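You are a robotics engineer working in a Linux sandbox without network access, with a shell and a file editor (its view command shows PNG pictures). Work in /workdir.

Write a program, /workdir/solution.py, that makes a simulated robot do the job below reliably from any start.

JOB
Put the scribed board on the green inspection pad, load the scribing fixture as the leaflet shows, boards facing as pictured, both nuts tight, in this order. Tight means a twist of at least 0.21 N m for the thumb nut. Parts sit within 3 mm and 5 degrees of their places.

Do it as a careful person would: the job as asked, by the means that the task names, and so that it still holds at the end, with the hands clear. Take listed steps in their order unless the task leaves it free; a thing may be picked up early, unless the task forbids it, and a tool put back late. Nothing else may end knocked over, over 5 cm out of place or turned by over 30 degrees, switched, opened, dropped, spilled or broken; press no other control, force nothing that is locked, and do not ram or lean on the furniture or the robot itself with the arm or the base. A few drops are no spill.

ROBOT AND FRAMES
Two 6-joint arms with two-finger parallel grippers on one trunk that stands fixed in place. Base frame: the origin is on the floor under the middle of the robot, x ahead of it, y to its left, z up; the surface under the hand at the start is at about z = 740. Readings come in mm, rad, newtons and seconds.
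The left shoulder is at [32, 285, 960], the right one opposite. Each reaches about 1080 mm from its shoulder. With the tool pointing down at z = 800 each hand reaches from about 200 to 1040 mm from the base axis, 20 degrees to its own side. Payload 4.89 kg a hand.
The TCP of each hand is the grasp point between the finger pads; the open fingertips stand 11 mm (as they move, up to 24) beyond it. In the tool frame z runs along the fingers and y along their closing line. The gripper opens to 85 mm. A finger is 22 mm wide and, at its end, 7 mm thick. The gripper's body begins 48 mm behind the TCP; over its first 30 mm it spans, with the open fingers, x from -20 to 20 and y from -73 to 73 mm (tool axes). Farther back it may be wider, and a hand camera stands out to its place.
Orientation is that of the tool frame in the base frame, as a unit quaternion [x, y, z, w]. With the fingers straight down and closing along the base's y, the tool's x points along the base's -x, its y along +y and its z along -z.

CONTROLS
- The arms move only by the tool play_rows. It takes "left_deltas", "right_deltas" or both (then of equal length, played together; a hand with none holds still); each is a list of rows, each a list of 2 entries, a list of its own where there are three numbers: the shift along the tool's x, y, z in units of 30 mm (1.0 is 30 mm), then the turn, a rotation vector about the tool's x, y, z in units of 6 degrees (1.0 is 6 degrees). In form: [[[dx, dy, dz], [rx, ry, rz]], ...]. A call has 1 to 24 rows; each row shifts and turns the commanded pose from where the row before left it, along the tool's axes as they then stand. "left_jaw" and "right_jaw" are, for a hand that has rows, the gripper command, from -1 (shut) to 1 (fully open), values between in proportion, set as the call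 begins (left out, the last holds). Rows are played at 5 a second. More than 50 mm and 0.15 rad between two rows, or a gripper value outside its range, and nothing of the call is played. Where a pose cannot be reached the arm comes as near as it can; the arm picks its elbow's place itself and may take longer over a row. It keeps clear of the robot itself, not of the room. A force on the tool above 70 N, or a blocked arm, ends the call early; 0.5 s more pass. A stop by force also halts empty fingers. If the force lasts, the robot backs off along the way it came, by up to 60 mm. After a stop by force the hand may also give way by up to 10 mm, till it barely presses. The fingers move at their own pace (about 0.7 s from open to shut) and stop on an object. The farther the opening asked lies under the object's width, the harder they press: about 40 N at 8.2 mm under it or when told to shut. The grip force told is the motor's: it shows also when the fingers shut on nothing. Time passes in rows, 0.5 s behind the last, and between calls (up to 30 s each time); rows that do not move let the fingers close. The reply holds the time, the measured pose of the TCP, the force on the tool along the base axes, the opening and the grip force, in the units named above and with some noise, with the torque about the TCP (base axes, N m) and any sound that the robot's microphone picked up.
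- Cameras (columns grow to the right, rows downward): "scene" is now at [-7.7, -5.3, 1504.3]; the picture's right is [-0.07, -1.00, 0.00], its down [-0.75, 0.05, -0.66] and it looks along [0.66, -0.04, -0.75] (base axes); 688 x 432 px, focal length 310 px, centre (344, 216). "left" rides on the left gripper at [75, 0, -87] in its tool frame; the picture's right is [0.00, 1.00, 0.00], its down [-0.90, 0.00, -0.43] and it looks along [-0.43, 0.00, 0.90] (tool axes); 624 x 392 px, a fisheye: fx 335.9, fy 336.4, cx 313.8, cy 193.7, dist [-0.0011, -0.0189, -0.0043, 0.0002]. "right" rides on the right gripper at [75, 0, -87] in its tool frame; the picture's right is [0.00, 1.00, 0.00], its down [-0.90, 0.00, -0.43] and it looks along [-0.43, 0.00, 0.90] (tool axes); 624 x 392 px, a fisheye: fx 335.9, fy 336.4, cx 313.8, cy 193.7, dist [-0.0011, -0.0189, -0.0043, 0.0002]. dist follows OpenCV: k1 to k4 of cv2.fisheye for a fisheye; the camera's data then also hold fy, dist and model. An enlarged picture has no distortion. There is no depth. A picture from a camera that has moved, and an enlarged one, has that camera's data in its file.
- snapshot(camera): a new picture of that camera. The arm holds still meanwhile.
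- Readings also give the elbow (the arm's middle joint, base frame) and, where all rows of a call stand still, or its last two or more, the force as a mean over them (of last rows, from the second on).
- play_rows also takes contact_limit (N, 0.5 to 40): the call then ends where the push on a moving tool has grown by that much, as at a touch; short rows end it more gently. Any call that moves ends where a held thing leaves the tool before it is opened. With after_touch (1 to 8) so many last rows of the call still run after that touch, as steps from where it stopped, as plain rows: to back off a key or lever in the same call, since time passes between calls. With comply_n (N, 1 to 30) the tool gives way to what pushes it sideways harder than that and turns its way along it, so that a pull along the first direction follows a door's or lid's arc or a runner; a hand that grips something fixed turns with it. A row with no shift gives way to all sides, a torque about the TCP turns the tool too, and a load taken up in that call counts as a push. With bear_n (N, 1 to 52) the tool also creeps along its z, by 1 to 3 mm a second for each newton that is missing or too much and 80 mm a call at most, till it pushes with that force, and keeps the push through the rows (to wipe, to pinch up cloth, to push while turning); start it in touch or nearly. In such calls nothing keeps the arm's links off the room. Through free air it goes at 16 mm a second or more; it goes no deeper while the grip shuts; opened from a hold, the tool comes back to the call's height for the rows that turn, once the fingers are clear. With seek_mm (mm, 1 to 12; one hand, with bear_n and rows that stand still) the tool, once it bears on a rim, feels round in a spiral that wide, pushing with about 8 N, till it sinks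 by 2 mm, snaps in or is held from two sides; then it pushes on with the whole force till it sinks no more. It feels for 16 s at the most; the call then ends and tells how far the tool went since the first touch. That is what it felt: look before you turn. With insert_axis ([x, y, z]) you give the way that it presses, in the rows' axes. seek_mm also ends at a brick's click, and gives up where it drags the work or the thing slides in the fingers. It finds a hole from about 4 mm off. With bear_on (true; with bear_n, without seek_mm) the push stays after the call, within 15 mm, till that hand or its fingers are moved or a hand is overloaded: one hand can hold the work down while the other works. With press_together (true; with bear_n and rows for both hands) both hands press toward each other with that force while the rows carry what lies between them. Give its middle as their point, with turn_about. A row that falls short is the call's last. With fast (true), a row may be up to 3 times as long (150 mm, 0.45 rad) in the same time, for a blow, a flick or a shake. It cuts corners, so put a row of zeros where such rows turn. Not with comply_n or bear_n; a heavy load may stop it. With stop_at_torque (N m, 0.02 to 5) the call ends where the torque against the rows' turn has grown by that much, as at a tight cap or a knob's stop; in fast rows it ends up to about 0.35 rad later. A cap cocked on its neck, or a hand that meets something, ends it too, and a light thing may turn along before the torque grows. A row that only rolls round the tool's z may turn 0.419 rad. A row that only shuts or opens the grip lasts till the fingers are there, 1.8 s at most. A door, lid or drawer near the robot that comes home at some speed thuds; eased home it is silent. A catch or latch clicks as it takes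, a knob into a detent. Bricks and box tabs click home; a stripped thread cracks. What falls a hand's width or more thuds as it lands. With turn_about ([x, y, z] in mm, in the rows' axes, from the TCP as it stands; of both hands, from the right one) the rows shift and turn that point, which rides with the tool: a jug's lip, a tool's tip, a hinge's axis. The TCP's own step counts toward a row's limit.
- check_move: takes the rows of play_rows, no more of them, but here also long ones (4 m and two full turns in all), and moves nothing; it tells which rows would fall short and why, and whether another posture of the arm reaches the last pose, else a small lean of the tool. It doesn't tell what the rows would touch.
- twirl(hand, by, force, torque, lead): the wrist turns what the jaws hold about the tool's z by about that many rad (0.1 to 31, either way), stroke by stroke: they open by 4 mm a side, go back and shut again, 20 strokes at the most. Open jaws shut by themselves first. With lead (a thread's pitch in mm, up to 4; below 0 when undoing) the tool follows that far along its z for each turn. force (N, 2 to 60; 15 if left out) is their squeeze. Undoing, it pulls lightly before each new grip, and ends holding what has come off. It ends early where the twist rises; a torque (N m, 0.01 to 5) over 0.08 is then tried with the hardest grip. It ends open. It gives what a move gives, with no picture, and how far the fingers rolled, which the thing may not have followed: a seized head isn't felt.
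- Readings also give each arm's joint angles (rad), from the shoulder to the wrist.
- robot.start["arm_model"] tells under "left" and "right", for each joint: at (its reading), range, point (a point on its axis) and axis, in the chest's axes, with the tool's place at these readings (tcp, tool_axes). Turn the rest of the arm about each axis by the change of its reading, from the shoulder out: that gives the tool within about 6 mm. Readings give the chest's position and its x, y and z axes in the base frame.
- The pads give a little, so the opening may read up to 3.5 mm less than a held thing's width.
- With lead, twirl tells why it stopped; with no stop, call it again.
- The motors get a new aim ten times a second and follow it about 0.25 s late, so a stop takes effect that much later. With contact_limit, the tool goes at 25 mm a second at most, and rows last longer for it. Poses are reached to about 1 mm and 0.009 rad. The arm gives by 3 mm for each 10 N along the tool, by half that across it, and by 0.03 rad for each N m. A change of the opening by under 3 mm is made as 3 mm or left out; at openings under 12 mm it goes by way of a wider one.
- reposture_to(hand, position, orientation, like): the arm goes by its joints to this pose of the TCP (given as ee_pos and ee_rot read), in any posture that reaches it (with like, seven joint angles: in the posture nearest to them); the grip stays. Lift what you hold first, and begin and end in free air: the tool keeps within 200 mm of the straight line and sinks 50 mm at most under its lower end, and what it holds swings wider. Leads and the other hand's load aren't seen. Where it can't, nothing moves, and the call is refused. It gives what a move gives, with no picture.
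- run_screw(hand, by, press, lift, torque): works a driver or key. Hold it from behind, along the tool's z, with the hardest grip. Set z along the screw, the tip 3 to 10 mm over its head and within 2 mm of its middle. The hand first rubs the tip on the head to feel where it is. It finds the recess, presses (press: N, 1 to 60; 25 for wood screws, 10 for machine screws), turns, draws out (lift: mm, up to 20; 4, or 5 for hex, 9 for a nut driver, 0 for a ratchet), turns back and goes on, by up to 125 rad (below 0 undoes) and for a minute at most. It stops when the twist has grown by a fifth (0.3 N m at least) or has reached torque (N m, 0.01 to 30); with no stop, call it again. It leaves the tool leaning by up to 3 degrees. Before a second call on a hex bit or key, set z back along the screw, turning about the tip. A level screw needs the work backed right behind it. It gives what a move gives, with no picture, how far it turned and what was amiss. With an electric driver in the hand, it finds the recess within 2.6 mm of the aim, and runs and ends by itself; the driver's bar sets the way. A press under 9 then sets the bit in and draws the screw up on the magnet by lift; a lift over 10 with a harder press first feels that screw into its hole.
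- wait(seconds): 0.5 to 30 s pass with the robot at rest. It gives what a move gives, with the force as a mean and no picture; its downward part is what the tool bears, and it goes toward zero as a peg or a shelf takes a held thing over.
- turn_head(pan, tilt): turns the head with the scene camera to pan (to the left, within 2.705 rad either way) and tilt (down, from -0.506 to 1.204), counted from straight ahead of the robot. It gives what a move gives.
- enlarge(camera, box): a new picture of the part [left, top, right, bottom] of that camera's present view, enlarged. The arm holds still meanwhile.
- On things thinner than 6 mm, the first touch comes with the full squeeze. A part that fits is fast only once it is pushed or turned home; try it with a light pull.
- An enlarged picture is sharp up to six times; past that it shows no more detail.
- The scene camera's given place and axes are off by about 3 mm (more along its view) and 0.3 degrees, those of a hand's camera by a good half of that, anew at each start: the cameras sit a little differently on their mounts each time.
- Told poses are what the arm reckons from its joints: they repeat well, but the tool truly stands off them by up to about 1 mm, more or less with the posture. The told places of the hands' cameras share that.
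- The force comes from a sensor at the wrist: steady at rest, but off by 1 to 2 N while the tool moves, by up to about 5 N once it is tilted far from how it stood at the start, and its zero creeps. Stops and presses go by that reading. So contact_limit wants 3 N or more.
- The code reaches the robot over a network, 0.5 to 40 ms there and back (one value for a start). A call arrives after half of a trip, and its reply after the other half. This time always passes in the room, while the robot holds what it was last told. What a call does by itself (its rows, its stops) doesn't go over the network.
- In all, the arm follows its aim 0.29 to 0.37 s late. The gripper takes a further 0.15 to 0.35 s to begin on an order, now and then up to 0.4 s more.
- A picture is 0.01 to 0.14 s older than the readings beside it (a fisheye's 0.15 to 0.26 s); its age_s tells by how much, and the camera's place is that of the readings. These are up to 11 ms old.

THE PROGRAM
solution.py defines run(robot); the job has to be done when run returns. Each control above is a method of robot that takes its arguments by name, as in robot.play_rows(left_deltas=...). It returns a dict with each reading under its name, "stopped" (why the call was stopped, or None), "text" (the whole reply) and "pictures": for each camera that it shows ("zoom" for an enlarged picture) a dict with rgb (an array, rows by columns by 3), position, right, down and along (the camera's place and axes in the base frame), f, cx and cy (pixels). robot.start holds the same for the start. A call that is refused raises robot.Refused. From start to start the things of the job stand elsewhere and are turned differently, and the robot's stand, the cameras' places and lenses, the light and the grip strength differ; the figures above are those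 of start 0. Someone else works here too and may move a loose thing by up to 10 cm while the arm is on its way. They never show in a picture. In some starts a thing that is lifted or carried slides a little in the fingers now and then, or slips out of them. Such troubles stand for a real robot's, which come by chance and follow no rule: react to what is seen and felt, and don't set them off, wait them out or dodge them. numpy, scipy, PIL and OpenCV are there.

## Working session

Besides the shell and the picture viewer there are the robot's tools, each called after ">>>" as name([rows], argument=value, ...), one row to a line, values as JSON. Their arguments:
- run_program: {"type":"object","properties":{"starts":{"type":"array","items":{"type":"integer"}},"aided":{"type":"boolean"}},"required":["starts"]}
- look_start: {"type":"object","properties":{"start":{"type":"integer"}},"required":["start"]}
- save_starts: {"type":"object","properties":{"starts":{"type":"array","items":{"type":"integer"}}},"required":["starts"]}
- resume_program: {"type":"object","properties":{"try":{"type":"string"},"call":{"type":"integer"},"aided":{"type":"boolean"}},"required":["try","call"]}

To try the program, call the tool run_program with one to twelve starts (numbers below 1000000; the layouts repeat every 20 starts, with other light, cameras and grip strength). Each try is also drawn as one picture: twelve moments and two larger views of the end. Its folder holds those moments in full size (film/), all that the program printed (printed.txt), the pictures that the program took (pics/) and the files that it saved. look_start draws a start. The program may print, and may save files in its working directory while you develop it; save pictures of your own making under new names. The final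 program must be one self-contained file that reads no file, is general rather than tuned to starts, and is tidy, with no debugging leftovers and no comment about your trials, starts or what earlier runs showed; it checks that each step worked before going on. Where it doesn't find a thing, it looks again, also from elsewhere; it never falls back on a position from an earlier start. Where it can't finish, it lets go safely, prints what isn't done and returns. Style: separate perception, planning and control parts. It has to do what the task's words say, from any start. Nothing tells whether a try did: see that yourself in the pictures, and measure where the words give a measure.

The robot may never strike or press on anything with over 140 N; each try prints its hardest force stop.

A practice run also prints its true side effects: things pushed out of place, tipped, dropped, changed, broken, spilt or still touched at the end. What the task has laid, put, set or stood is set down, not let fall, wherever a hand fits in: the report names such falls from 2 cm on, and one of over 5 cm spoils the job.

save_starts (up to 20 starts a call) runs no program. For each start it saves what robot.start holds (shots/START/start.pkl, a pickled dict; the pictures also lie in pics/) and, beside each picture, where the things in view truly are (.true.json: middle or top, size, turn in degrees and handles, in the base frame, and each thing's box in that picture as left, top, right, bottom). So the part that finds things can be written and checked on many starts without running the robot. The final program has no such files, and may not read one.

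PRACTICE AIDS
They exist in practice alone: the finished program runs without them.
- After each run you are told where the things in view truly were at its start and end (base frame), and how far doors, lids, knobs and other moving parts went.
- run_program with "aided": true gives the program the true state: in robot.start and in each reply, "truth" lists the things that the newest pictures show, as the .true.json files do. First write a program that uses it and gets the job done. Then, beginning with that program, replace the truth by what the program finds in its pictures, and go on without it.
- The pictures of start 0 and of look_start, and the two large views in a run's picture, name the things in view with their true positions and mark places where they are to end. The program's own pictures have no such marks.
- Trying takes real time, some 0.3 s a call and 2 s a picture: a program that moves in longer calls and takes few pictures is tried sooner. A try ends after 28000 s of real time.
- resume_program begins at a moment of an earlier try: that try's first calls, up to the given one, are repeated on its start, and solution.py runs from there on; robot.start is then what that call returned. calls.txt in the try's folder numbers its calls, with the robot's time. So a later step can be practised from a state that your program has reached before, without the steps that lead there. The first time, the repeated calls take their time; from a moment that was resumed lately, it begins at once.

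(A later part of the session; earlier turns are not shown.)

```bash
cd /workdir && cat src/30_planning.py
```

```text
# =============================================================================
# Planning: routes, grasps and free places
# =============================================================================

TRAVEL_Z = TABLE_Z + 110.0
LOOK_Z = TABLE_Z + 170.0
PARKING = {"left": (470.0, 400.0, TABLE_Z + 300.0), "right": (470.0, -430.0, TABLE_Z + 300.0)}

# The last, slow stretch on a part's way down to its place.
LEAD_IN = {BOARD.name: 7.0, SCRIBED.name: 10.0, PIN.name: 16.0, MASK.name: 32.0, NUT.name: 11.5}


def hand_pose(position, yaw=0.0):
    return pose(position, yaw) @ POINT_DOWN


def hand_yaw(tool):
    return yaw_of(tool @ POINT_DOWN)


def lean_of(tool):
    return tilt_of(tool @ POINT_DOWN)


class Arm:
    """What the arm's model tells about a pose of the tool: wrist, last joint and reach."""

    def __init__(self, model, chest):
        points, side = np.add(model["point"], chest), np.array(model["axis"][1])
        tool = pose(np.add(model["tcp"], chest))
        tool[:3, :3] = np.transpose(model["tool_axes"])
        last_link = apply(inverse(tool), points[-2])
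        self.base, self.back, self.link = points[0], last_link[2], np.hypot(*last_link[:2])
        self.offset = (points[-2] - self.base) @ side
        self.reach = sum(np.linalg.norm(np.cross(points[j] - points[i], side)) for i, j in ((1, 3), (3, 4)))
        self.sense = np.sign(model["axis"][-1][2])
        self.limit = min(np.abs(model["range"][-1]))
        self.zero = model["at"][-1] - self.sense * self._roll(tool)

    def _heading(self, tool):
        x, y, _ = apply(tool, (0, 0, self.back)) - self.base
        return np.arctan2(y, x) - np.arcsin(np.clip(self.offset / np.hypot(x, y), -1, 1))

    def _roll(self, tool):
        x, y, _ = pose(yaw=self._heading(tool))[:3, 1] @ tool[:3, :3]
        return np.arctan2(-x, y)

    def last_joint(self, tool):
        return wrap(self.zero + self.sense * self._roll(tool))

    def wrist_points(self, tool):
        """Middles of the wrist's outer and inner housing."""
        outer = apply(tool, (0, 0, self.back))
        ahead = np.cross(tool[:3, 2], pose(yaw=self._heading(tool))[:3, 1])
        return np.array([outer, outer - self.link * ahead / np.linalg.norm(ahead)])

    def spare_reach(self, tool):
        return np.hypot(self.reach, self.offset) - np.linalg.norm(self.wrist_points(tool)[1] - self.base)

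    def yaw_change(self, start, end):
        """The turn from one pose to another that does not cross the last joint's stop."""
        return (self.sense * (self.last_joint(end) - self.last_joint(start)) +
                self._heading(end) - self._heading(start))


# ---- What is in the way

def slab_points(half, top, centre=(0.0, 0.0), spacing=0.7):
    x, y = np.meshgrid(*(np.linspace(-h, h, int(2 * h / spacing) + 2) for h in half))
    return np.column_stack([x.ravel() + centre[0], y.ravel() + centre[1], np.full(x.size, top)])


def disc_points(radius, top, centre=(0.0, 0.0), spacing=0.7):
    points = slab_points((radius, radius), top, centre, spacing)
    return points[np.linalg.norm(points[:, :2] - centre, axis=1) <= radius + spacing / 2]


@lru_cache
def fixture_points():
    """Points on the fixture's upper surfaces, in its own frame."""
    fence = (FENCE_X[1] - FENCE_X[0]) / 2, BASE_HALF[1]
    return np.vstack([slab_points(BASE_HALF, BASE_TOP), slab_points(fence, FENCE_TOP, (np.mean(FENCE_X), 0))] +
                     [slab_points((11, 9), -NEST_HEIGHT + 8, (0, y)) for y in (-147, 147)] +
                     [slab_points(NEST_HALF, 0.0, nest) for nest in NESTS] +
                     [disc_points(1.75, GUIDE_TOP, pin) for pin in GUIDE_PINS] +
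                     [disc_points(BUSH_RADIUS, BUSH_TOP, bush) for bush in BUSHES] +
                     [disc_points(SPACER_RADIUS, SPACER_TOP, stud) for stud in STUDS] +
                     [disc_points(3.0, STUD_TOP, stud) for stud in STUDS])


def stand_points(board):
    """Points on the pedestal that a board lay on, and on the feed plate round it."""
    return apply(board, np.vstack([slab_points(NEST_HALF, -BOARD_THICKNESS),
                                   slab_points((40, 36), BASE_TOP - BOARD_THICKNESS)]))


def part_points(kind, frame, spacing=0.7):
    """Points that fill a part."""
    half_x, half_y, height = kind.size
    if kind in (NUT, PIN):
        depths = np.linspace(0, -height, int(height / spacing) + 2)
        return apply(frame, np.vstack([disc_points(half_x, z, spacing=min(spacing, 2.0)) for z in depths]))
    faces = [slab_points((half_x, half_y), z, spacing=spacing) for z in (0.0, -height)]
    return apply(frame, np.vstack(faces + [slab_points(HANDLE_HALF, HANDLE_HEIGHT, spacing=spacing)] * (kind is MASK)))


def box_surfaces(boxes, spacing):
    surfaces = []
    for low, high in boxes:
        ticks = [np.linspace(a, b, int(np.ceil((b - a) / spacing)) + 1) for a, b in zip(low, high)]
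        grid = np.stack(np.meshgrid(*ticks), -1).reshape(-1, 3)
        surfaces.append(grid[np.any((grid == low) | (grid == high), axis=1)])
    return np.vstack(surfaces)


@lru_cache
def finger_points(*openings):
    return box_surfaces([box for opening in openings for box in finger_boxes(opening)], 3.7)


@lru_cache
def body_points():
    return box_surfaces(BODY_BOXES + [CAMERA_BOX], 12.0)


class Relief:
    """Heights of what stands on the table, on a grid of 1 mm."""

    def __init__(self, points):
        self._maps = {0: np.full((int(np.ptp(TABLE_X)), int(np.ptp(TABLE_Y))), TABLE_Z, np.float32)}
        np.maximum.at(self._maps[0], self._cells(points), points[:, 2].astype(np.float32))

    @staticmethod
    def _cells(points):
        return tuple(np.clip(np.round(points[:, axis] - low), 0, high - low - 1).astype(int)
                     for axis, (low, high) in enumerate((TABLE_X, TABLE_Y)))

    def gap(self, points, margin):
        """How far the points stay above all that lies within a margin of them."""
        if margin not in self._maps:
            shape = cv2.MORPH_ELLIPSE if margin < 10 else cv2.MORPH_RECT
            self._maps[margin] = cv2.dilate(self._maps[0], cv2.getStructuringElement(shape, (2 * margin + 1,) * 2))
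        return float((points[:, 2] - self._maps[margin][self._cells(points)]).min())

    def room(self, points):
        """Level distance from each point to the nearest thing on the table."""
        return cv2.distanceTransform(np.uint8(self._maps[0] <= TABLE_Z), cv2.DIST_L2, 3)[self._cells(points)]


def leaflet_clearance(tool, fixture, load=0.0):
    """Distance from the hand, its camera and a load of that radius to the leaflet's zone."""
    centres = [(0, 0, 15), (0, 55, -50), (0, -55, -50), (75, 0, -85), (0, 0, -140), (0, 0, -240)]
    x, y, z = (apply(inverse(fixture) @ tool, centres) + (0, 0, NEST_HEIGHT)).T
    gaps = np.max([LEAFLET_FOOT + LEAFLET_SLOPE * z - x, LEAFLET_SPAN[0] - y, y - LEAFLET_SPAN[1],
                   z - LEAFLET_HEIGHT], axis=0)
    return (gaps - (max(35.0, load), 25, 25, 32, 60, 65)).min()


def ease(tool, arm, fixture):
    """How well a pose suits the arm: within reach, off the joint's stop and the leaflet, camera in front."""
    return (200 * min(arm.limit - abs(arm.last_joint(tool)) - 0.12, 0) + 2 * min(arm.spare_reach(tool) - 20, 0) +
            0.3 * min(leaflet_clearance(tool, fixture) - 20, 0) - 0.5 * abs(hand_yaw(tool)) - 2 * lean_of(tool) +
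            5 * min(tool[2, 0], 0))


def overlap(tool, openings, relief, arm):
    """How far the hand would have to stay higher to be clear of all on the table."""
    return -min(0.0, relief.gap(apply(tool, finger_points(*openings)), 1),
                relief.gap(apply(tool, body_points()), 8) - 4, relief.gap(arm.wrist_points(tool), 50) - 65)


# ---- Routes

def interpolate(start, end, arm, step, turn_step):
    """Poses after start up to end, on a straight line."""
    yaw_change = arm.yaw_change(start, end)
    lean = turn_between(start, pose(yaw=-yaw_change) @ end)
    shift = end[:3, 3] - start[:3, 3]
    count = int(np.ceil(max(np.linalg.norm(shift) / step,
                            (abs(yaw_change) + np.linalg.norm(lean)) / turn_step, 1)))
    poses = []
    for share in np.arange(1, count + 1) / count:
        between = pose(yaw=share * yaw_change) @ pose(turn=share * lean) @ start
        between[:3, 3] = start[:3, 3] + share * shift
        poses.append(between)
    return poses


def route(start, end, arm, fixture, radius=0.0, height=TRAVEL_Z):
    """Waypoints up, across and down; the crossing is drawn back from the leaflet as needed."""
    height = max(height, min(start[2, 3], end[2, 3]))
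    up, over = (raised(p, max(0.0, height - p[2, 3])) for p in (start, end))
    if fixture is not None and (distance(start, end) > 25 or abs(arm.yaw_change(start, end)) > 0.1):
        farthest = min(max(up[0, 3], over[0, 3]), TABLE_X[1] - radius - 30)
        for lane in np.arange(farthest, TABLE_X[0], -15.0):
            back, ahead = (shifted(p, (min(0.0, lane - p[0, 3]), 0, 0)) for p in (up, over))
            crossing = [back] + interpolate(back, ahead, arm, 25.0, 0.25)
            if min(leaflet_clearance(p, fixture, radius) for p in crossing) >= 5:
                return [up, back, ahead, over, end]
    return [up, over, end]


def carrying_route(start, end, load, relief, arm, fixture):
    """A route on which hand and load pass just clear of what lies below."""
    points = np.vstack([finger_points(load.width)[::4], body_points()[::3], part_points(load.kind, load.pose, 6.0)])
    height, radius = 0.0, np.hypot(*load.kind.size[:2])
    for _ in range(3):
        crossing = route(start, end, arm, fixture, radius, height)[:-1]
        for first, second in zip(crossing, crossing[1:]):
            for tool in [first] + interpolate(first, second, arm, 12.0, 0.1):
                swept = apply(tool, points)
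                gap = min(relief.gap(swept, 14), swept[:, 2].min() - TABLE_Z - FEED_HEIGHT)
                height = max(height, tool[2, 3] - gap + 7)
    return route(start, end, arm, fixture, radius, height)


def look_pose(place, fixture, height=LOOK_Z):
    """A pose from which the hand's camera sees a place and what lies round it."""
    tool = hand_pose((min(place[0] - 10, TABLE_X[1] - 130), place[1], height))
    while leaflet_clearance(tool, fixture) < 15:
        tool = shifted(tool, (-10, 0, 0))
    return tool


def search_places(arm, near):
    """Places from which a hand's looks cover its side of the table, the nearest first."""
    places = [np.array([x, y * np.sign(arm.base[1]), TABLE_Z])
              for x in np.arange(TABLE_X[0] + 100, TABLE_X[1], 160.0) for y in np.arange(-120, TABLE_Y[1], 160.0)]
    return sorted(places, key=lambda place: np.linalg.norm(place - near))


# ---- Grasps

# A pair of faces to grip: a point between them and the turn of the closing line, in the part's frame.
Pinch = namedtuple("Pinch", "point yaw width merit")
# A way to hold a part: the tool's pose in the part's frame.
Hold = namedtuple("Hold", "pose width merit")
# touch: the fingertips are to go on till they meet what the part lies on.
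Grasp = namedtuple("Grasp", "pose width opening touch")
# What a hand holds: the part's pose in the tool frame.
Load = namedtuple("Load", "kind pose width")

# Quarter turns from upright in which a part can be put down, with their merit.
RESTS = {PIN.name: {0: 0, 2: 0, 1: -12, -1: -12}, NUT.name: {0: 0, 1: -12, -1: -12, 2: -24}}


def pinches(kind):
    if kind is MASK:
        return [Pinch((0, 0, HANDLE_HEIGHT), yaw + np.pi / 2, 2 * HANDLE_HALF[0], 0.0) for yaw in HALF_TURNS]
    if kind is PIN:
        return [Pinch((0, 0, -z), yaw, 2 * PIN_RADIUS, -0.2 * abs(z - 20)) for yaw in ANY_TURN for z in (12, 20, 28)]
    if kind is NUT:
        return [Pinch((0, 0, -NUT_RIM / 2), yaw, 2 * NUT_RADIUS, 0.0) for yaw in ANY_TURN]
    return ([Pinch((x, 0, 0), yaw, 2 * BOARD_HALF[1], -0.2 * abs(x))
             for yaw in HALF_TURNS for x in range(-20, 21, 5)] +
            [Pinch((0, y, 0), yaw + np.pi / 2, 2 * BOARD_HALF[0], -2 - 0.2 * abs(y))
             for yaw in HALF_TURNS for y in range(-12, 13, 4)])


def approaches(kind):
    """Leans about the closing line, with how far the fingertips go past the pinch, and their merit.

    A board on a bare top can be held only by the pads' corners, with the hand leaning.
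    """
    if kind is MASK:
        return [(0.0, HANDLE_HEIGHT - 3, 0.0)]
    if kind in (PIN, NUT):
        straight = [(0.0, 0.0, 10.0)] if kind is PIN else [(0.0, depth, 10 + 0.5 * depth) for depth in (5, 2, -1)]
        return straight + [(lean, depth, 0.5 * depth) for lean in degrees(30, 331, 15)
                           for depth in ((4.2, 2.5) if kind is PIN else (8.0, 4.0))]
    return ([(0.0, depth, 8 + 0.5 * depth) for depth in ((6.0, 4.0) if kind is SCRIBED else (8.5, 6.0, 4.0))] +
            [(lean, depth, 0.5 * depth) for lean in np.radians([-45, -25, 25, 45]) for depth in (5.0, 1.4)])


def holds(kind, part):
    """The ways to hold a part that lies so, with the hand coming from above."""
    ways = approaches(kind)
    leans = {lean: pose(turn=(0, lean, 0)) @ POINT_DOWN for lean, _, _ in ways}
    for pinch in pinches(kind):
        frame = pose(pinch.point, pinch.yaw)
        for lean, depth, merit in ways:
            turned = frame @ leans[lean]
            down = -part[2, :3] @ turned[:3, :3]
            if down[2] < 0.48 or abs(down[1]) > 0.75:
                continue
            corner = np.array([FINGER_HALF_WIDTH * np.sign(down[0]) * bool(lean), 0, tip_reach(pinch.width)])
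            way = down * (1, 0, 1) / np.hypot(down[0], down[2]) if lean else np.array([0, 0, 1.0])
            yield Hold(turned @ pose(depth * way - corner), pinch.width, pinch.merit + merit)


def rests(load):
    """Poses of the tool, with their merit, at which its load rests on a level top at the origin."""
    closing_along_y = pose(yaw=np.arctan2(*load.pose[1, :2]))
    for quarters, merit in RESTS.get(load.kind.name, {0: 0}).items():
        part = pose(turn=(0, quarters * np.pi / 2, 0))
        box = box_points(load.kind, part, 0.0)
        tool = shifted(part, -np.append(box.mean(0)[:2], box[:, 2].min())) @ closing_along_y @ inverse(load.pose)
        if tool[2, 2] < -0.48 and apply(tool, body_points())[:, 2].min() > 6:
            yield tool, merit


def plan_placing(load, goal, arm, fixture):
    """Of the tool's poses that have the load at its goal, the one that suits the arm best."""
    return max((goal @ pose(yaw=yaw) @ inverse(load.pose) for yaw in load.kind.twins),
               key=lambda tool: ease(tool, arm, fixture))


def can_place(load, tool, relief, arm):
    """Whether the hand can bring its load in at this pose, and let it go."""
    if load.kind in (BOARD, SCRIBED):
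        return lean_of(tool) < 1.0 and (load.kind is SCRIBED or
                                        overlap(tool, (load.width, load.width + 6), relief, arm) < 0.5)
    return lean_of(tool) < 0.12


def plan_grasp(kind, part, goal, relief, arm, fixture, failed):
    """The best grasp, by its hold, its room, and how it suits the arm here and at the goal."""
    best, best_merit = None, -np.inf
    for hold in sorted(holds(kind, part), key=lambda hold: -hold.merit):
        tool, load = part @ hold.pose, Load(kind, inverse(hold.pose), hold.width)
        merit = hold.merit - 10 * sum(np.linalg.norm(turn_between(tool, other)) < 0.3 and distance(tool, other) < 8
                                      for other in failed)
        if merit > best_merit:
            merit += ease(tool, arm, fixture)
        if merit > best_merit:
            merit += max((worth for _, worth in rests(load)), default=-100)
        if merit > best_merit and kind is BOARD:
            there = goal @ hold.pose
            merit += 2 * ease(there, arm, fixture) - 15 * (not can_place(load, there, relief, arm))
        for play in (12.0, 6.0):
            if merit <= best_merit:
                break
            openings = hold.width, hold.width + play
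            fingers = apply(tool, finger_points(*openings))
            total = (merit - 8 * overlap(tool, openings, relief, arm) - 0.15 * (12 - play) -
                     sum(cost for margin, cost in ((2, 4), (4, 2), (7, 1)) if relief.gap(fingers, margin) < -0.5))
            if total > best_merit:
                touch = kind in (BOARD, SCRIBED) and relief.gap(fingers, 1) < 1.0
                best, best_merit = Grasp(tool, *openings, touch), total
    return best


def approach(kind, part, grasp):
    """The direction in which the fingers come down beside a part, and from how far back."""
    closing = grasp.pose[:3, 1]
    way_in = closing * closing[2] - (0, 0, 1)
    way_in /= np.linalg.norm(way_in)
    tips = apply(grasp.pose, finger_points(grasp.width))
    return way_in, (part_points(kind, part, 5.0)[:, 2].max() + 12 - tips[:, 2].min()) / -way_in[2]


def as_held(kind, part, width):
    """The load of a hand; a round part's frame is spun to have its y along the closing line."""
    return Load(kind, part @ pose(yaw=-np.arctan2(*part[1, :2]) * (kind in (PIN, NUT))), width)


def plan_setting_down(load, tool, relief, arm, fixture):
    """The tool's pose with its load put down on a bare stretch of the table nearby, upright if it can be."""
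    spots = np.array([(x, y * np.sign(arm.base[1]), TABLE_Z) for y in np.arange(-60, TABLE_Y[1] - 130, 20)
                      for x in np.arange(TABLE_X[0] + 130, fixture[0, 3] + 20, 20)])
    room = relief.room(spots) - np.hypot(*load.kind.size[:2])
    spot = spots[np.argmax(np.minimum(room, 60) - 0.05 * np.linalg.norm(spots - tool[:3, 3], axis=1))]
    options = [(pose(spot, yaw) @ rest, merit) for rest, merit in rests(load) for yaw in degrees(0, 360, 15)]
    return max(options or [(hand_pose(spot + (0, 0, tip_reach(load.width))), 0)],
               key=lambda option: option[1] + ease(option[0], arm, fixture) -
               overlap(raised(option[0], 10), (load.width + 11,), relief, arm))[0]


# ---- Judging what is seen

def resting(kind, frame, relief):
    """A measured pose without the small errors that would leave the part askew or afloat."""
    if tilt_of(frame) < 0.07:
        frame = levelled(frame)
    gap = relief.gap(part_points(kind, frame, 2.0), 0)
    return raised(frame, -gap) if abs(gap) < 4 else frame


def is_seated(kind, part, goal):
    twist = min(abs(wrap(yaw_of(part) - yaw_of(goal) - yaw)) for yaw in kind.twins)
    return (distance(part, goal) < (2.8 if kind is SCRIBED else 2.2) and abs(part[2, 3] - goal[2, 3]) < 2.0 and
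            tilt_of(part) < 0.06 and twist < 0.06)


def is_same(seen, known):
    """Whether what is seen from afar is a part whose pose is known."""
    return distance(seen, known) < 4 and abs(seen[2, 3] - known[2, 3]) < 5 and tilt_of(inverse(known) @ seen) < 0.09


def on_stand(board, fixture):
    """Whether a board lies on one of the feed plate's pedestals."""
    return (tilt_of(board) < 0.07 and abs(board[2, 3] - TABLE_Z - FEED_HEIGHT - BOARD_THICKNESS) < 2.5 and
            distance(board, fixture) > 180)


def in_the_way(nut, fixture, pad):
    """Whether a loose nut lies where boards, mask or the scribed board have to go."""
    return bool(in_rectangles(*apply(inverse(fixture), nut[:3, 3])[:2], [(0, 0, *BASE_HALF)], NUT_RADIUS + 3) or
                distance(nut, pad) < 60)
```

```bash
cd /workdir && cat src/40_control.py; cat dev/dbg.py
```

```text
# =============================================================================
# Control: cameras and hands
# =============================================================================

STILL = [[0.0, 0.0, 0.0], [0.0, 0.0, 0.0]]


class Trouble(Exception):
    """A step went wrong, and may be tried again."""


class Impasse(Exception):
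    """The job cannot be finished."""


class Camera:
    """Takes enlarged pictures of places in the room."""

    def __init__(self, robot, name):
        self.robot, self.name = robot, name
        self.lens = robot.start["pictures"][name]
        self.gains = white_balance(self.lens)
        self.mount = np.eye(4)

    def view(self, told, points, tool=None, opening=None):
        """A view that covers the points as far as the camera, at its told pose, can."""
        size = np.array(self.lens["rgb"].shape[1::-1])
        pixels = to_pixels(self.lens, apply(inverse(told @ self.mount), points))
        low, high = np.clip(pixels.min(0), 0, size), np.clip(pixels.max(0), 0, size)
        half = np.maximum((high - low) / 2, 45)
        middle = np.clip((low + high) / 2, half, size - half)
        box = [int(round(value)) for value in (*(middle - half), *(middle + half))]
        picture = self.robot.enlarge(camera=self.name, box=box)["pictures"]["zoom"]
        return View(picture, self.gains, self.mount, tool, opening)


class Hand:
    """One arm with its gripper and camera.

    aim is the pose last asked of it; load is what it holds.
    """

    def __init__(self, robot, side):
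        self.robot, self.side = robot, side
        self._read(robot.start)
        self.aim = self.pose
        self.load = None
        self.arm = Arm(robot.start["arm_model"][side], np.array(robot.start["chest position"]))
        self.camera = Camera(robot, side)
        self._camera_in_tool = inverse(self.pose) @ camera_pose(self.camera.lens)

    def _read(self, reply):
        self.pose = pose(reply[f"{self.side}_ee_pos"],
                         turn=Rotation.from_quat(reply[f"{self.side}_ee_rot"]).as_rotvec())
        self.force = np.array(reply[f"{self.side}_wrist_force"])
        self.opening = reply[f"{self.side}_opening"]
        self.grip_force = reply[f"{self.side}_grasp_force"]
        return reply["stopped"]

    def _play(self, rows, **options):
        """Play rows in as many calls as it takes; returns why they stopped, if they did."""
        for first in range(0, len(rows), 24):
            stopped = self._read(self.robot.play_rows(**{f"{self.side}_deltas": rows[first:first + 24]}, **options))
            if stopped:
                self.aim = self.pose
                return stopped
        return None

    def follow(self, waypoints, step=40.0, **options):
        """Go through the waypoints in straight lines; returns why it stopped, if it did."""
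        rows = []
        for waypoint in waypoints:
            if np.allclose(waypoint, self.aim, atol=1e-4):
                continue
            for target in interpolate(self.aim, waypoint, self.arm, step, 0.14):
                delta = inverse(self.aim) @ target
                rows.append([(delta[:3, 3] / 30.0).tolist(),
                             (turn_between(np.eye(4), delta) / np.radians(6.0)).tolist()])
                self.aim = target
        return self._play(rows + [STILL], **options)

    def move(self, waypoints, step=40.0):
        """Follow waypoints through free air."""
        stopped = self.follow(waypoints, step)
        if stopped or np.linalg.norm(self.pose[:3, 3] - self.aim[:3, 3]) > 5:
            self.aim = self.pose
            raise Trouble(f"the {self.side} hand did not arrive: {stopped or 'out of reach'}")

    def settle(self, target):
        """Move to a pose nearby, and correct till the readings agree with it."""
        self.move([target], 10.0)
        for _ in range(3):
            miss = np.abs(self.pose[:3, 3] - target[:3, 3])
            if miss[:2].max() < 0.56 and np.abs(turn_between(self.pose, target)).max() < 0.006:
                break
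            self.aim = self.pose
            self.move([target], 10.0)

    def feel(self, target, limit=4.0, step=1.5):
        """Move slowly toward a pose; returns whether something stopped the hand first."""
        return bool(self.follow([target], step, contact_limit=limit))

    def press(self, force, **options):
        """Push on along the tool, giving way to the sides."""
        self._play([STILL] * 7, bear_n=force, **options)
        self.rest()
        self.aim = self.pose

    def grips(self, width):
        return abs(self.opening - width) < 3.5 and self.grip_force > 5

    def holds_load(self):
        return self.load is not None and self.grips(self.load.width)

    def jaws(self, opening):
        self._play([STILL], **{f"{self.side}_jaw": float(np.clip(opening / 42.5 - 1, -1, 1))})
        self.rest()

    def rest(self):
        self._read(self.robot.wait(seconds=0.5))

    def twirl(self, **options):
        """Turn what is between the jaws; returns why it stopped, if it did."""
        stopped = self._read(self.robot.twirl(hand=self.side, **options))
        self.aim = self.pose
        return stopped

    def view(self, points):
        return self.camera.view(self.pose @ self._camera_in_tool, points, self.pose, self.opening)




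# ---- development aids
import pickle, time as _time
np.set_printoptions(precision=2, suppress=True, linewidth=220)
_st = {"n": 0, "calls": 0, "t": 0}
_logf = open("log.txt", "w")
def P(f):
    if f is None: return "None"
    return "[%.2f %.2f %.2f|%.1f %.1f %.1f]" % (*f[:3, 3], *np.degrees(Rotation.from_matrix(pose(yaw=-yaw_of(f))[:3, :3] @ f[:3, :3]).as_rotvec()[:2]), np.degrees(yaw_of(f)))
_print = print
def log(*a):
    _print("#%d %.0fs" % (_st["calls"], _st["t"]), *[round(float(x), 2) if isinstance(x, (float, np.floating)) else x for x in a], flush=True, file=_logf)
def print(*a):
    log("PRINT", *a); _print("#%d" % _st["calls"], *a)
def _savev(view, name, kind=None, frames=()):
    im = np.clip(view.rgb, 0, 255).astype(np.uint8)[..., ::-1].copy()
    for frame in frames:
        for e in kind.outline(apply(inverse(frame), view.eye)):
            pts = apply(frame, e.points)
            if len(pts):
                for (u, v), s in zip(view.project(pts), view.sees(pts)):
                    if abs(u) < 2000 and abs(v) < 2000:
                        cv2.circle(im, (int(u * 16), int(v * 16)), 16, (0, 255, 0) if s else (0, 0, 255), -1, cv2.LINE_AA, 4)
    name = "d%03d_%s" % (_st["calls"], name)
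    cv2.imwrite(name + ".jpg", im, [cv2.IMWRITE_JPEG_QUALITY, 80])
    lens = {k: v for k, v in view.lens.items() if k != "rgb"}
    pickle.dump(dict(call=_st["calls"], lens=lens, pose=view.pose, tool=view.tool, opening=view.opening, frames=list(frames), kind=kind and kind.name,
                     gains=np.mean(view.rgb, (0, 1)) / np.mean(view.lens["rgb"], (0, 1))), open(name + ".pkl", "wb"))
_fits = []
_fit_outline = fit_outline
def fit_outline(*a, **k):
    f = _fit_outline(*a, **k); _fits.append(round(f.support, 2)); return f
_measure = measure
def measure(view, kind, expected, *a, **k):
    _fits.clear(); r = _measure(view, kind, expected, *a, **k)
    log("measure", kind.name.split()[-1], P(r), "rel", P(None if r is None else inverse(expected) @ r), _fits,
        "tool", P(None if r is None else POINT_DOWN @ inverse(view.tool) @ r), "open", view.opening)
    _savev(view, "m_" + kind.name.split()[-1], kind, [expected if r is None else r]); return r
_recognise = recognise
def recognise(views, kind, centre, half, *a, **k):
    _fits.clear(); r = _recognise(views, kind, centre, half, *a, **k)
    log("recognise", kind.name.split()[-1], np.round(centre[:2]), [P(f) for f in r], _fits[:16])
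    for i, view in enumerate(views): _savev(view, "r%d_" % i + kind.name.split()[-1], kind, r)
    return r
_calibrate = calibrate
def calibrate(s, f):
    r = _calibrate(s, f); log("calib", [len(x[1]) for x in s], P(r[0]), P(r[1]), r[2]); return r
_plan_grasp = plan_grasp
def plan_grasp(kind, part, *a, **k):
    t = _time.process_time(); g = _plan_grasp(kind, part, *a, **k)
    log("grasp", kind.name, P(part), *(("->", P(g.pose @ POINT_DOWN), "dz", g.pose[2, 3] - part[2, 3], [round(float(x), 1) for x in g[1:]], "ov", overlap(g.pose, g[1:3], a[1], a[2])) if g else ()), "cpu", _time.process_time() - t); return g
def _wrap(cls, name, show):
    f = getattr(cls, name)
    def g(self, *a, **k):
        r = f(self, *a, **k); show(self, r, *a, **k); return r
    setattr(cls, name, g)
_wrap(Bench, "survey", lambda s, r, kinds, *a, **k: log("survey", P(s.fixture), {k.name.split()[-1] + str(i): np.round(f[:2, 3]).tolist() for k in kinds for i, f in enumerate(s.seen[k.name])}))
_wrap(Hand, "feel", lambda s, r, t, *a, **k: log("feel", r, s.pose[:3, 3] - t[:3, 3], s.force))
_wrap(Hand, "press", lambda s, r, *a, **k: log("press", a, k, P(s.pose @ POINT_DOWN), s.force))
_wrap(Hand, "twirl", lambda s, r, *a, **k: log("twirl", k, r, P(s.pose @ POINT_DOWN), _st.get("extra")))
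class _Spy:
    def __init__(s, robot):
        s._r = robot; s.start = robot.start; s.Refused = robot.Refused; s.last = {}
    def __getattr__(s, name):
        f = getattr(s._r, name)
        def call(**kw):
            r = f(**kw); _st["calls"] += 1; _st["t"] = r.get("time_s", _st["t"])
            txt = r["text"]; _st["truth"] = r.get("truth")
            _st["extra"] = [l for l in txt.split("\n") if l.startswith(("fingers", "strokes"))]
            if r.get("stopped") and "changed by as much" not in r["stopped"] and name != "twirl": log("STOP", r["stopped"], r.get("left_ee_pos"), r.get("right_ee_pos"))
            for l in txt.split("\n"):
                if "sound" in l or "heard" in l: log("SOUND", l)
            return r
        return call
_KINDS = {k.name: k for k in list(globals().values()) if isinstance(k, Kind)}
import io, base64, zlib
class _Pk(pickle.Pickler):
    def persistent_id(s, o):
        if isinstance(o, _Spy): return "robot"
        if isinstance(o, Kind): return o.name
def _state(job):
    objs = dict(bench=job.bench, left=job.left, right=job.right, lh=job.left.hand, rh=job.right.hand, lc=job.left.hand.camera, rc=job.right.hand.camera, sc=job.bench.camera)
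    st = {}
    for n, o in objs.items():
        st[n] = {k: (("Load", *v) if isinstance(v, Load) else ({**v, "rgb": np.zeros(v["rgb"].shape[:2] + (0,))} if k == "lens" else (vars(v) if k == "arm" else v))) for k, v in vars(o).items() if k not in ("robot", "hands", "camera", "hand", "bench")}
    st["loaded"] = job.loaded
    return st
def _checkpoint():
    job = _st.get("job")
    if job is not None:
        with open("state%03d.pkl" % _st["calls"], "wb") as f: _Pk(f).dump((len(job.steps), _st["calls"], _state(job)))
        log("checkpoint")
def _restore(spy, blob):
    class U(pickle.Unpickler):
        def persistent_load(s, i): return spy if i == "robot" else _KINDS[i]
    n, _st["calls"], st = U(io.BytesIO(zlib.decompress(base64.b64decode(blob)))).load()
    new = lambda c: c.__new__(c)
    objs = dict(bench=new(Bench), left=new(Worker), right=new(Worker), lh=new(Hand), rh=new(Hand), lc=new(Camera), rc=new(Camera), sc=new(Camera))
    for name, o in objs.items():
        for k, v in st[name].items():
            if k == "arm": w = new(Arm); vars(w).update(v); v = w
            if isinstance(v, tuple) and v and isinstance(v[0], str) and v[0] == "Load": v = Load(*v[1:])
            setattr(o, k, v)
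        o.robot = spy
    b = objs["bench"]; b.hands = objs["lh"], objs["rh"]; b.camera = objs["sc"]
    for w, h, c in (("left", "lh", "lc"), ("right", "rh", "rc")):
        objs[w].hand, objs[w].bench, objs[h].camera = objs[h], b, objs[c]
    g = globals(); keep = g["Hand"], g["Bench"], g["Worker"]
    g["Hand"] = lambda r, side: objs[side[0] + "h"]; g["Bench"] = lambda *a: b; g["Worker"] = lambda h, *a: objs[h.side]
    job = _Job(spy); g["Hand"], g["Bench"], g["Worker"] = keep
    job.steps = job.steps[len(job.steps) - n:]; job.loaded = st["loaded"]
    return job
for _n in ("find", "recover"):
    def _mk(f):
        def g(self, *a, **k):
            _checkpoint(); return f(self, *a, **k)
        return g
    setattr(Worker, _n, _mk(getattr(Worker, _n)))
_Job = Job
_BLOB = None
_HOOK = None
def Job(spy):
    job = _st["job"] = _restore(spy, _BLOB) if _BLOB else _Job(spy)
    if _HOOK: _HOOK(job)
    return job
_run = run
def run(robot):
    _run(_Spy(robot))
def _dump(name, views, **extra):
    pickle.dump(dict(views=[dict(lens=v.lens, pose=v.pose, tool=v.tool, opening=v.opening, gains=v.rgb.mean((0, 1)) / v.lens["rgb"].mean((0, 1))) for v in views], **extra), open("s%03d_%s.pkl" % (_st["calls"], name), "wb"))
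def _drop(w, target, fraction):
    h = w.hand
    way = [h.aim] + carrying_route(h.aim, target, h.load, w.bench.relief(), h.arm, w.fixture)[:-1]
    poses = [p for a, b in zip(way[1:], way[2:]) if not np.allclose(a, b) for p in interpolate(a, b, h.arm, 20.0, 0.14)]
    k = int(fraction * len(poses))
    h.move([way[1]] + poses[:max(k - 2, 0)], 20.1)
    h.follow(poses[max(k - 2, 0):k + 1], 20.1, **{h.side + "_jaw": (h.opening + 3.5) / 42.5 - 1})
    log("DROPPED", P(h.pose @ h.load.pose))
def _sample(w, kind, name):
    h = w.hand; guess = h.pose[:3, 3].copy(); h.load = None
    h.jaws(85); guess[2] = TABLE_Z + 20
    wide, near = [], []
    for y in (-40, 40):
        w.travel(look_pose(guess + (0, y, 0), w.fixture)); wide.append(h.view(guess + corners(140, 140)))
        truth = [t for t in _st["truth"] or [] if kind.name.split()[-1] in str(t.get("name", t)) and "holder" not in str(t)]
    log("truth", [(t.get("centre"), t.get("tilt"), t.get("yaw")) for t in truth])
    cs = [np.array(t["centre"]) for t in truth if "centre" in t and all(np.linalg.norm(np.array(t["centre"]) - o) > 2 for o in _st.setdefault("old", []) + [f[:3, 3] - (0, 0, k.size[2] / 2) for k, f in w.bench.placed])]
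    c = min(cs, key=lambda c: np.linalg.norm(c - guess)) if cs else guess
    _st["old"].append(c)
    for y in (40, -40):
        w.travel(look_pose(c + (0, y, 0), w.fixture, TABLE_Z + 125)); near.append(h.view(c + corners(45, 45)))
    _dump(name, wide + near, guess=guess, truth=c, fixture=w.fixture, placed=[(k.name, f) for k, f in w.bench.placed], seen=w.bench.seen)
    cv2.imwrite("s%03d_%s.jpg" % (_st["calls"], name), np.clip(near[0].rgb, 0, 255).astype(np.uint8)[..., ::-1])
    return c
```

```bash
cd /workdir && cat src/50_task.py
```

```text
# =============================================================================
# The job
# =============================================================================

ATTEMPTS = 8
# The twist asked of each call that turns a nut; the later ones suit a weak grip.
TWISTS = (0.3,) * 4 + (0.26,) * 2 + (0.23,) * 2


class Bench:
    """What is known of the work place: the fixture, and where the other things were last seen."""

    def __init__(self, robot, hands):
        self.robot, self.hands = robot, hands
        self.camera = Camera(robot, "scene")
        self.fixture = None
        self.seen = {kind.name: [] for kind in KINDS}
        self.placed = []
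        self.stands = []

    def park(self, but=None):
        for hand in self.hands:
            parked = hand_pose(PARKING[hand.side])
            if hand is not but and not np.allclose(hand.aim, parked):
                hand.move(route(hand.aim, parked, hand.arm, self.fixture))

    def survey(self, kinds):
        """Look over the whole table with the head's camera, the hands out of the way."""
        self.park()
        self.robot.turn_head(pan=0.0, tilt=0.85)
        self.camera.lens = self.robot.snapshot(camera="scene")["pictures"]["scene"]
        half = np.ptp(TABLE_X) / 2, np.ptp(TABLE_Y) / 6
        centres = [np.array([np.mean(TABLE_X), np.mean(TABLE_Y) + side * 2 * half[1], TABLE_Z]) for side in (0, -1, 1)]
        views = [self.camera.view(camera_pose(self.camera.lens), centre + corners(half[0], half[1] + 70))
                 for centre in centres]

        def matches(pattern, height, apart):
            found = [(item, view) for view, centre in zip(views, centres)
                     for item in match(view, pattern, centre + (0, 0, height), np.add(half, 10), apart)]
            return sorted(found, key=lambda pair: -pair[0].score)

        if self.fixture is None:
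            found = matches(FIXTURE_PATTERN, NEST_HEIGHT, 100)
            if not found:
                raise Trouble("the fixture is not in sight")
            self.fixture = found[0][0].pose
        for kind in kinds:
            poses = []
            for item, view in matches(kind.pattern, kind.heights[0], 1.4 * min(kind.size[:2])):
                if (on_bench(view, item.pose, self.fixture) and not self.is_fitting(kind, item.pose) and
                        all(distance(item.pose, other) > min(kind.size[:2]) for other in poses)):
                    poses.append(item.pose)
            self.seen[kind.name] = poses[:len(NESTS) + 2] if kind in (BOARD, NUT) else poses[:1]

    def is_fitting(self, kind, frame):
        """Whether what was seen from afar is a part already in its place, or a bush taken for a nut."""
        known = [part for other, part in self.placed if other is kind]
        if kind is NUT:
            known += [self.fixture @ pose((*bush, 0)) for bush in BUSHES]
        return any(distance(frame, part) < 22 for part in known)

    def note(self, views, kind, place, half):
        """Replace what was known of a kind round a place by what close views show."""
        found = [frame for frame in recognise(views, kind, place, (half, half))
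                 if on_bench(views[0], frame, self.fixture) and
                 not any(other is kind and is_same(frame, part) for other, part in self.placed)]
        kept = [frame for frame in self.seen[kind.name]
                if np.abs(frame[:2, 3] - place[:2]).max() > half - 30 and
                all(distance(frame, other) > 30 for other in found)]
        self.seen[kind.name] = found + kept
        return found

    def forget(self, kind, frame):
        self.seen[kind.name] = [other for other in self.seen[kind.name] if distance(other, frame) > 8]

    def book(self, kind, goal, part):
        """Record that a part rests at a goal, or with None that there is none."""
        self.placed = [(other, frame) for other, frame in self.placed
                       if other is not kind or distance(frame, goal) > 8]
        if part is not None:
            self.forget(kind, part)
            self.placed.append((kind, part))

    def relief(self, but=None):
        things = self.placed + [(kind, frame) for kind in KINDS for frame in self.seen[kind.name] if frame is not but]
        return Relief(np.vstack([apply(self.fixture, fixture_points())] + [part_points(*thing) for thing in things] +
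                                [stand_points(board) for board in self.stands]))


class Worker:
    """One hand's skills. Its fixture is the fixture's pose as this hand reckons it."""

    def __init__(self, hand, bench):
        self.hand, self.bench = hand, bench
        self.fixture = None
        self.tried = []

    def travel(self, target):
        """Go to a pose, the other hand out of the way; a load is carried slowly."""
        hand, bench = self.hand, self.bench
        bench.park(but=hand)
        if hand.load is None:
            hand.move(route(hand.aim, target, hand.arm, bench.fixture))
        else:
            hand.move(carrying_route(hand.aim, target, hand.load, bench.relief(), hand.arm, bench.fixture), 20.0)

    def calibrate(self):
        """Measure the fixture and the camera's mounting from the nests' dots and one touch."""
        hand, fixture, views = self.hand, self.bench.fixture, []
        hand.jaws(85)
        for position, yaw in (((-10, 0, 150), 0.0), ((-10, 0, 130), 1.3), ((-10, 0, 130), -1.3),
                              ((-10, -80, 110), 0.0), ((-10, 80, 110), 0.0), ((-10, 0, 90), 0.0)):
            self.travel(fixture @ hand_pose(position, yaw))
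            views.append(hand.view(apply(fixture, corners(75, 100))))
        found = [locate_fixture(view, fixture) for view in views]
        if any(frame is None for frame in found):
            raise Trouble("the fixture is not where it seemed to be")
        sightings = [(view, *find_dots(view, frame)) for view, frame in zip(views, found)]
        if min(len(indices) for _, indices, _ in sightings) < 5:
            raise Trouble("the nests do not show clearly")
        mount, fixture, _ = calibrate(sightings, found[0])
        bare = np.bincount(sightings[-1][1] // 3, minlength=len(NESTS))
        hand.jaws(14)
        spot = fixture @ hand_pose((*NESTS[len(NESTS) - 1 - bare[::-1].argmax()], tip_reach(14)))
        self.travel(raised(spot, 10))
        touched = hand.feel(raised(spot, -6), step=1.0)
        hand.rest()
        height = hand.pose[2, 3] - tip_reach(hand.opening)
        hand.move([raised(hand.aim, 30)])
        mount, fixture, miss = calibrate(sightings, raised(fixture, height - fixture[2, 3]))
        if not touched or miss > 0.5:
            raise Trouble("the fixture could not be measured")
        hand.camera.mount = mount
        self.fixture = self.bench.fixture = fixture

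    # ---- Finding

    def look(self, kind, place, half=120.0):
        """Look round a place for loose things of a kind, and at what lies next to them."""
        hand, bench = self.hand, self.bench
        if hand.opening < 80:
            hand.jaws(85)
        sides = [look_pose(place + (0, y, 0), self.fixture, LOOK_Z + 40 * (kind is MASK)) for y in (-40, 40)]
        views = []
        for tool in sorted(sides, key=lambda tool: distance(tool, hand.pose)):
            self.travel(tool)
            views.append(hand.view(place + corners(*2 * [half + 0.5 * max(kind.size[:2]) + 40 * (kind is PIN)])))
        found = bench.note(views, kind, place, half)
        for other in (HOLDER, MASK, NUT):
            close = [frame for frame in bench.seen[other.name]
                     if any(distance(frame, part) < max(other.size) + 60 for part in found)]
            if other is not kind and close:
                for frame in recognise(views, other, close[0][:3, 3], (30, 30))[:1]:
                    bench.forget(other, close[0])
                    bench.seen[other.name].insert(0, frame)
        return sorted(found, key=lambda frame: distance(frame, pose(place)))

    def places_to_look(self, kind):
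        clues = (PIN, HOLDER) if kind is PIN else (kind,)
        start = self.hand.pose[:3, 3]
        for survey in (False, True):
            if survey:
                self.bench.survey(clues[-1:])
            yield from [frame[:3, 3] for clue in clues for frame in self.bench.seen[clue.name]]
        yield from search_places(self.hand.arm, start)

    def find(self, kind):
        for place in self.places_to_look(kind):
            if self.hand.arm.spare_reach(look_pose(place, self.fixture)) > 20:
                found = self.look(kind, place)
                if found:
                    return found[0]
        raise Impasse(f"no {kind.name} can be found")

    def inspect(self, kind, expected, guided=False):
        return measure(self.hand.view(box_points(kind, expected)), kind, expected, guided)

    def stand_over(self, goal):
        """Bring the open hand to where its camera has a place in close view."""
        hand = self.hand
        if distance(hand.pose, goal) > 25 or hand.pose[2, 3] - goal[2, 3] > 75 or lean_of(hand.pose) > 0.1:
            self.travel(hand_pose(goal[:3, 3] + (0, 0, 60)))

    def confirm(self, kind, goal):
        """Look whether a part rests at its goal, and book the finding."""
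        if self.hand.opening < 2 * min(kind.size[:2]) + 8 and kind is not MASK:
            self.hand.jaws(85)
        self.stand_over(goal)
        part = self.inspect(kind, goal, guided=True)
        seated = part is not None and is_seated(kind, part, goal)
        self.bench.book(kind, goal, part if seated else None)
        if part is not None and not seated:
            self.bench.forget(kind, part)
            self.bench.seen[kind.name].insert(0, part)
        return seated

    # ---- Picking and placing

    def pick(self, kind, seen, goal):
        hand, bench = self.hand, self.bench
        relief = bench.relief(but=seen)
        part = resting(kind, seen, relief)
        grasp = plan_grasp(kind, part, goal, relief, hand.arm, self.fixture, self.tried)
        if grasp is None:
            raise Trouble(f"the {kind.name} lies so that it cannot be gripped")
        self.tried.append(grasp.pose)
        way_in, hover = approach(kind, part, grasp)
        hand.jaws(grasp.opening)
        self.travel(shifted(grasp.pose, -hover * way_in))
        closer = self.inspect(kind, part)
        if closer is None or distance(closer, part) > 5:
            raise Trouble(f"the {kind.name} is no longer where it was")
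        closer = levelled(closer) if tilt_of(closer) < 0.07 else closer
        target = closer @ inverse(part) @ grasp.pose
        hand.settle(shifted(target, -hover * way_in))
        hand.feel(shifted(target, -4 * grasp.touch * way_in), step=3.0)
        if grasp.touch:
            hand.feel(shifted(target, 4 * way_in), limit=3.0, step=1.0)
        if hand.pose[2, 3] - target[2, 3] > 5:
            raise Trouble(f"the fingers do not get down to the {kind.name}")
        hand.jaws(grasp.width - (5 if kind in (BOARD, SCRIBED) else 12))
        if not hand.grips(grasp.width):
            raise Trouble(f"the {kind.name} is not between the fingers")
        hand.load = as_held(kind, inverse(hand.pose) @ closer, grasp.width)
        bench.forget(kind, seen)
        if kind is BOARD and on_stand(closer, self.fixture):
            bench.stands.append(closer)
        hand.move([raised(hand.aim, 18)], 4.5)

    def take(self, kind, goal):
        """Get a part into the hand the way its goal needs it, putting it down in between if need be."""
        hand = self.hand
        for _ in range(4):
            self.pick(kind, self.find(kind), goal)
            if can_place(hand.load, plan_placing(hand.load, goal, hand.arm, self.fixture),
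                         self.bench.relief(), hand.arm):
                return self.check_load()
            self.set_aside()
        raise Trouble(f"the {kind.name} cannot be gripped the right way")

    def check_load(self):
        """Measure anew how the load sits in the fingers; returns its pose in the room."""
        hand, kind = self.hand, self.hand.load.kind
        part = self.inspect(kind, hand.pose @ hand.load.pose, guided=True) if hand.holds_load() else None
        if part is None:
            raise Trouble(f"the {kind.name} is not held as it should be")
        hand.load = hand.load._replace(pose=inverse(hand.pose) @ part)
        return part

    def lower(self, goal, slack):
        """Bring the load down to its goal; returns whether it got there, but for some slack in height."""
        hand = self.hand
        lead_in = LEAD_IN[hand.load.kind.name]
        above = raised(plan_placing(hand.load, goal, hand.arm, self.fixture), lead_in + 8)
        if distance(hand.pose, above) > 10 or np.linalg.norm(turn_between(hand.pose, above)) > 0.2:
            self.travel(above)
        else:
            hand.move([above], 5.0)
        self.check_load()
        target = plan_placing(hand.load, goal, hand.arm, self.fixture)
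        if not can_place(hand.load, target, self.bench.relief(), hand.arm):
            raise Trouble(f"the {hand.load.kind.name} has to be gripped anew")
        hand.settle(raised(target, lead_in))
        hand.feel(raised(target, -1.5), limit=5.0, step=1.0)
        hand.rest()
        for options in ({"comply_n": 2}, {"comply_n": 2}, {"seek_mm": 4}):
            if hand.pose[2, 3] - target[2, 3] < slack or not hand.holds_load() or lean_of(target) > 0.2:
                break
            hand.press(6, **options)
        return self.check_load()[2, 3] - goal[2, 3] < slack + 0.5

    def place(self, goal, slack):
        if not any(self.lower(goal, slack) for _ in range(3)):
            raise Trouble(f"the {self.hand.load.kind.name} does not go into its place")

    def let_go(self):
        """Open and draw back, noting where the load was last."""
        hand = self.hand
        if hand.load:
            self.bench.seen[hand.load.kind.name].insert(0, hand.pose @ hand.load.pose)
        hand.jaws(min(max(hand.opening, hand.load.width if hand.load else 0) + 11, 85))
        hand.load = None
        hand.move([raised(hand.aim, 30)], 8.0)

    def set_aside(self):
        """Put the load down on a bare stretch of the table."""
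        hand = self.hand
        target = plan_setting_down(hand.load, hand.pose, self.bench.relief(), hand.arm, self.fixture)
        self.travel(raised(target, 22))
        hand.settle(raised(target, 15))
        hand.feel(raised(target, -12), step=1.5)
        self.let_go()

    def recover(self):
        """Get the hand empty and clear after a mishap."""
        hand = self.hand
        hand.rest()
        hand.aim = hand.pose
        if hand.holds_load():
            self.set_aside()
        else:
            self.let_go()

    def persist(self, action, is_done=lambda: False):
        """Try a step till it works."""
        self.tried = []
        for attempt in range(ATTEMPTS):
            try:
                if attempt:
                    self.recover()
                return (attempt and is_done()) or action()
            except Trouble as trouble:
                print(f"Trying again: {trouble}")
                last = trouble
        raise Impasse(last)

    def fetch(self, kind, goal, slack=1.5):
        def once():
            self.take(kind, goal)
            self.place(goal, slack)
            self.let_go()
            if not self.confirm(kind, goal):
                raise Trouble(f"the {kind.name} does not rest in its place")
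        self.persist(once, lambda: self.confirm(kind, goal))

    # ---- Nuts

    def nut_height(self, seat):
        """How high a nut on a stud stands over its seat, or None if the stud has none."""
        hand = self.hand
        if hand.opening < 2 * NUT_RADIUS + 10:
            hand.jaws(2 * NUT_RADIUS + 13)
        self.stand_over(seat)
        view = hand.view(box_points(NUT, raised(seat, 6), 12))
        found = [measure(view, NUT, raised(seat, height), guided=True) for height in (0, 5, 10)]
        heights = [nut[2, 3] - seat[2, 3] for nut in found if nut is not None and distance(nut, seat) < 3]
        return np.median(heights) if heights else None

    def turn_nut(self, seat, angle, twist):
        """Centre the fingers on the nut of a stud and turn it; returns whether the twist was reached."""
        hand, height = self.hand, self.nut_height(seat)
        if height is None:
            self.bench.seen[NUT.name].insert(0, seat)
            raise Trouble("the thumb nut is not on its stud")
        tips = raised(seat, height - NUT_HEIGHT + 3.5)[:3, 3]
        target = hand_pose(tips + (0, 0, tip_reach(2 * NUT_RADIUS)), hand_yaw(hand.pose))
        hand.settle(raised(target, max(hand.pose[2, 3] - target[2, 3], 0)))
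        hand.feel(target, step=3.0)
        stopped = hand.twirl(by=angle, force=15, torque=twist, lead=THREAD_PITCH * np.sign(angle))
        return "torque asked" in (stopped or "")

    def tighten(self, seat):
        """Run the nut on a stud down till it is tight on its seat; one that binds is backed off first."""
        for twist in TWISTS:
            if self.turn_nut(seat, 15, twist):
                self.let_go()
                if self.confirm(NUT, seat):
                    return
                self.turn_nut(seat, -2 * np.pi, 2 * twist)
        raise Trouble("the thumb nut does not come tight")

    def fit_nut(self, seat):
        def once():
            if self.nut_height(seat) is None:
                start = raised(seat, STUD_TOP - MASK_SEAT - 6.5)
                self.take(NUT, start)
                self.place(start, 4.0)
                self.hand.load = None
                self.hand.twirl(by=9, force=15, torque=TWISTS[0], lead=THREAD_PITCH)
            self.tighten(seat)
        self.persist(once)


class Job:
    """The steps of the job: boards with the left hand, all else with the right."""

    def __init__(self, robot):
        hands = Hand(robot, "left"), Hand(robot, "right")
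        self.bench = Bench(robot, hands)
        self.left, self.right = (Worker(hand, self.bench) for hand in hands)
        self.loaded = []
        self.steps = [("measuring the fixture", self.prepare),
                      ("clearing loose nuts away", self.clear_nuts),
                      ("the scribed board on the pad", self.unload),
                      ("six boards in the nests", self.load_boards),
                      ("two pins in the bushes", self.insert_pins),
                      ("the mask on the pins", self.lay_mask),
                      ("both nuts tight", self.fit_nuts),
                      ("a last look at the scribed board", self.unload)]

    def prepare(self):
        self.left.persist(lambda: self.bench.survey((BOARD, SCRIBED, MASK, NUT, HOLDER, PAD)))
        for worker in (self.left, self.right):
            worker.persist(worker.calibrate)

    def clear_nuts(self):
        worker = self.right
        pad = worker.persist(lambda: worker.find(PAD))

        def clear_one():
            nuts = [nut for nut in worker.look(NUT, apply(worker.fixture, (-20, 0, -NEST_HEIGHT)), 170)
                    if in_the_way(nut, worker.fixture, pad)]
            if nuts:
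                worker.pick(NUT, nuts[0], nuts[0])
                worker.set_aside()
            return bool(nuts)

        for _ in range(ATTEMPTS):
            if not worker.persist(clear_one):
                return
        raise Impasse("a thumb nut stays in the way")

    def unload(self):
        worker = self.left
        for _ in range(3):
            goal = raised(worker.persist(lambda: worker.find(PAD)), BOARD_THICKNESS)
            if worker.persist(lambda: worker.confirm(SCRIBED, goal)):
                return
            worker.fetch(SCRIBED, goal, slack=7.0)
        raise Impasse("the scribed board does not stay on the pad")

    def worker_for(self, kind):
        return self.left if kind is BOARD else self.right

    def load(self, kind, seats):
        """Bring parts to their seats in the fixture, then check all that has been loaded so far."""
        missing, checker = [(kind, pose(seat)) for seat in seats], self.worker_for(kind)
        self.loaded += missing
        for _ in range(3):
            for part, seat in missing:
                worker = self.worker_for(part)
                worker.fetch(part, worker.fixture @ seat)
            missing = [(part, seat) for part, seat in self.loaded[::-1]
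                       if not checker.persist(lambda: checker.confirm(part, checker.fixture @ seat))]
            if not missing:
                return
        raise Impasse(f"a {missing[0][0].name} does not stay in its place")

    def load_boards(self):
        self.load(BOARD, [(*nest, BOARD_THICKNESS) for nest in NESTS])

    def insert_pins(self):
        self.load(PIN, [(*bush, BASE_TOP + PIN_LENGTH) for bush in BUSHES])

    def lay_mask(self):
        self.right.fetch(MASK, self.right.fixture @ pose((0, 0, MASK_SEAT)))

    def fit_nuts(self):
        """Fit both nuts, and go over the first again once the second has drawn the mask down."""
        for stud in STUDS + STUDS[:1]:
            self.right.fit_nut(self.right.fixture @ pose((*stud, MASK_SEAT + NUT_HEIGHT)))

    def run(self):
        while self.steps:
            self.steps[0][1]()
            self.steps.pop(0)

    def stand_clear(self):
        for worker in (self.left, self.right):
            if worker.hand.load:
                worker.recover()
        self.bench.park()


def run(robot):
    job = Job(robot)
    try:
        job.run()
    except (Impasse, Trouble, robot.Refused) as reason:
        print(f"Stopped: {reason}. Not done: {'; '.join(name for name, _ in job.steps)}.")
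    try:
        job.stand_clear()
    except (Trouble, robot.Refused) as reason:
        print(f"The hands are not parked: {reason}")
```

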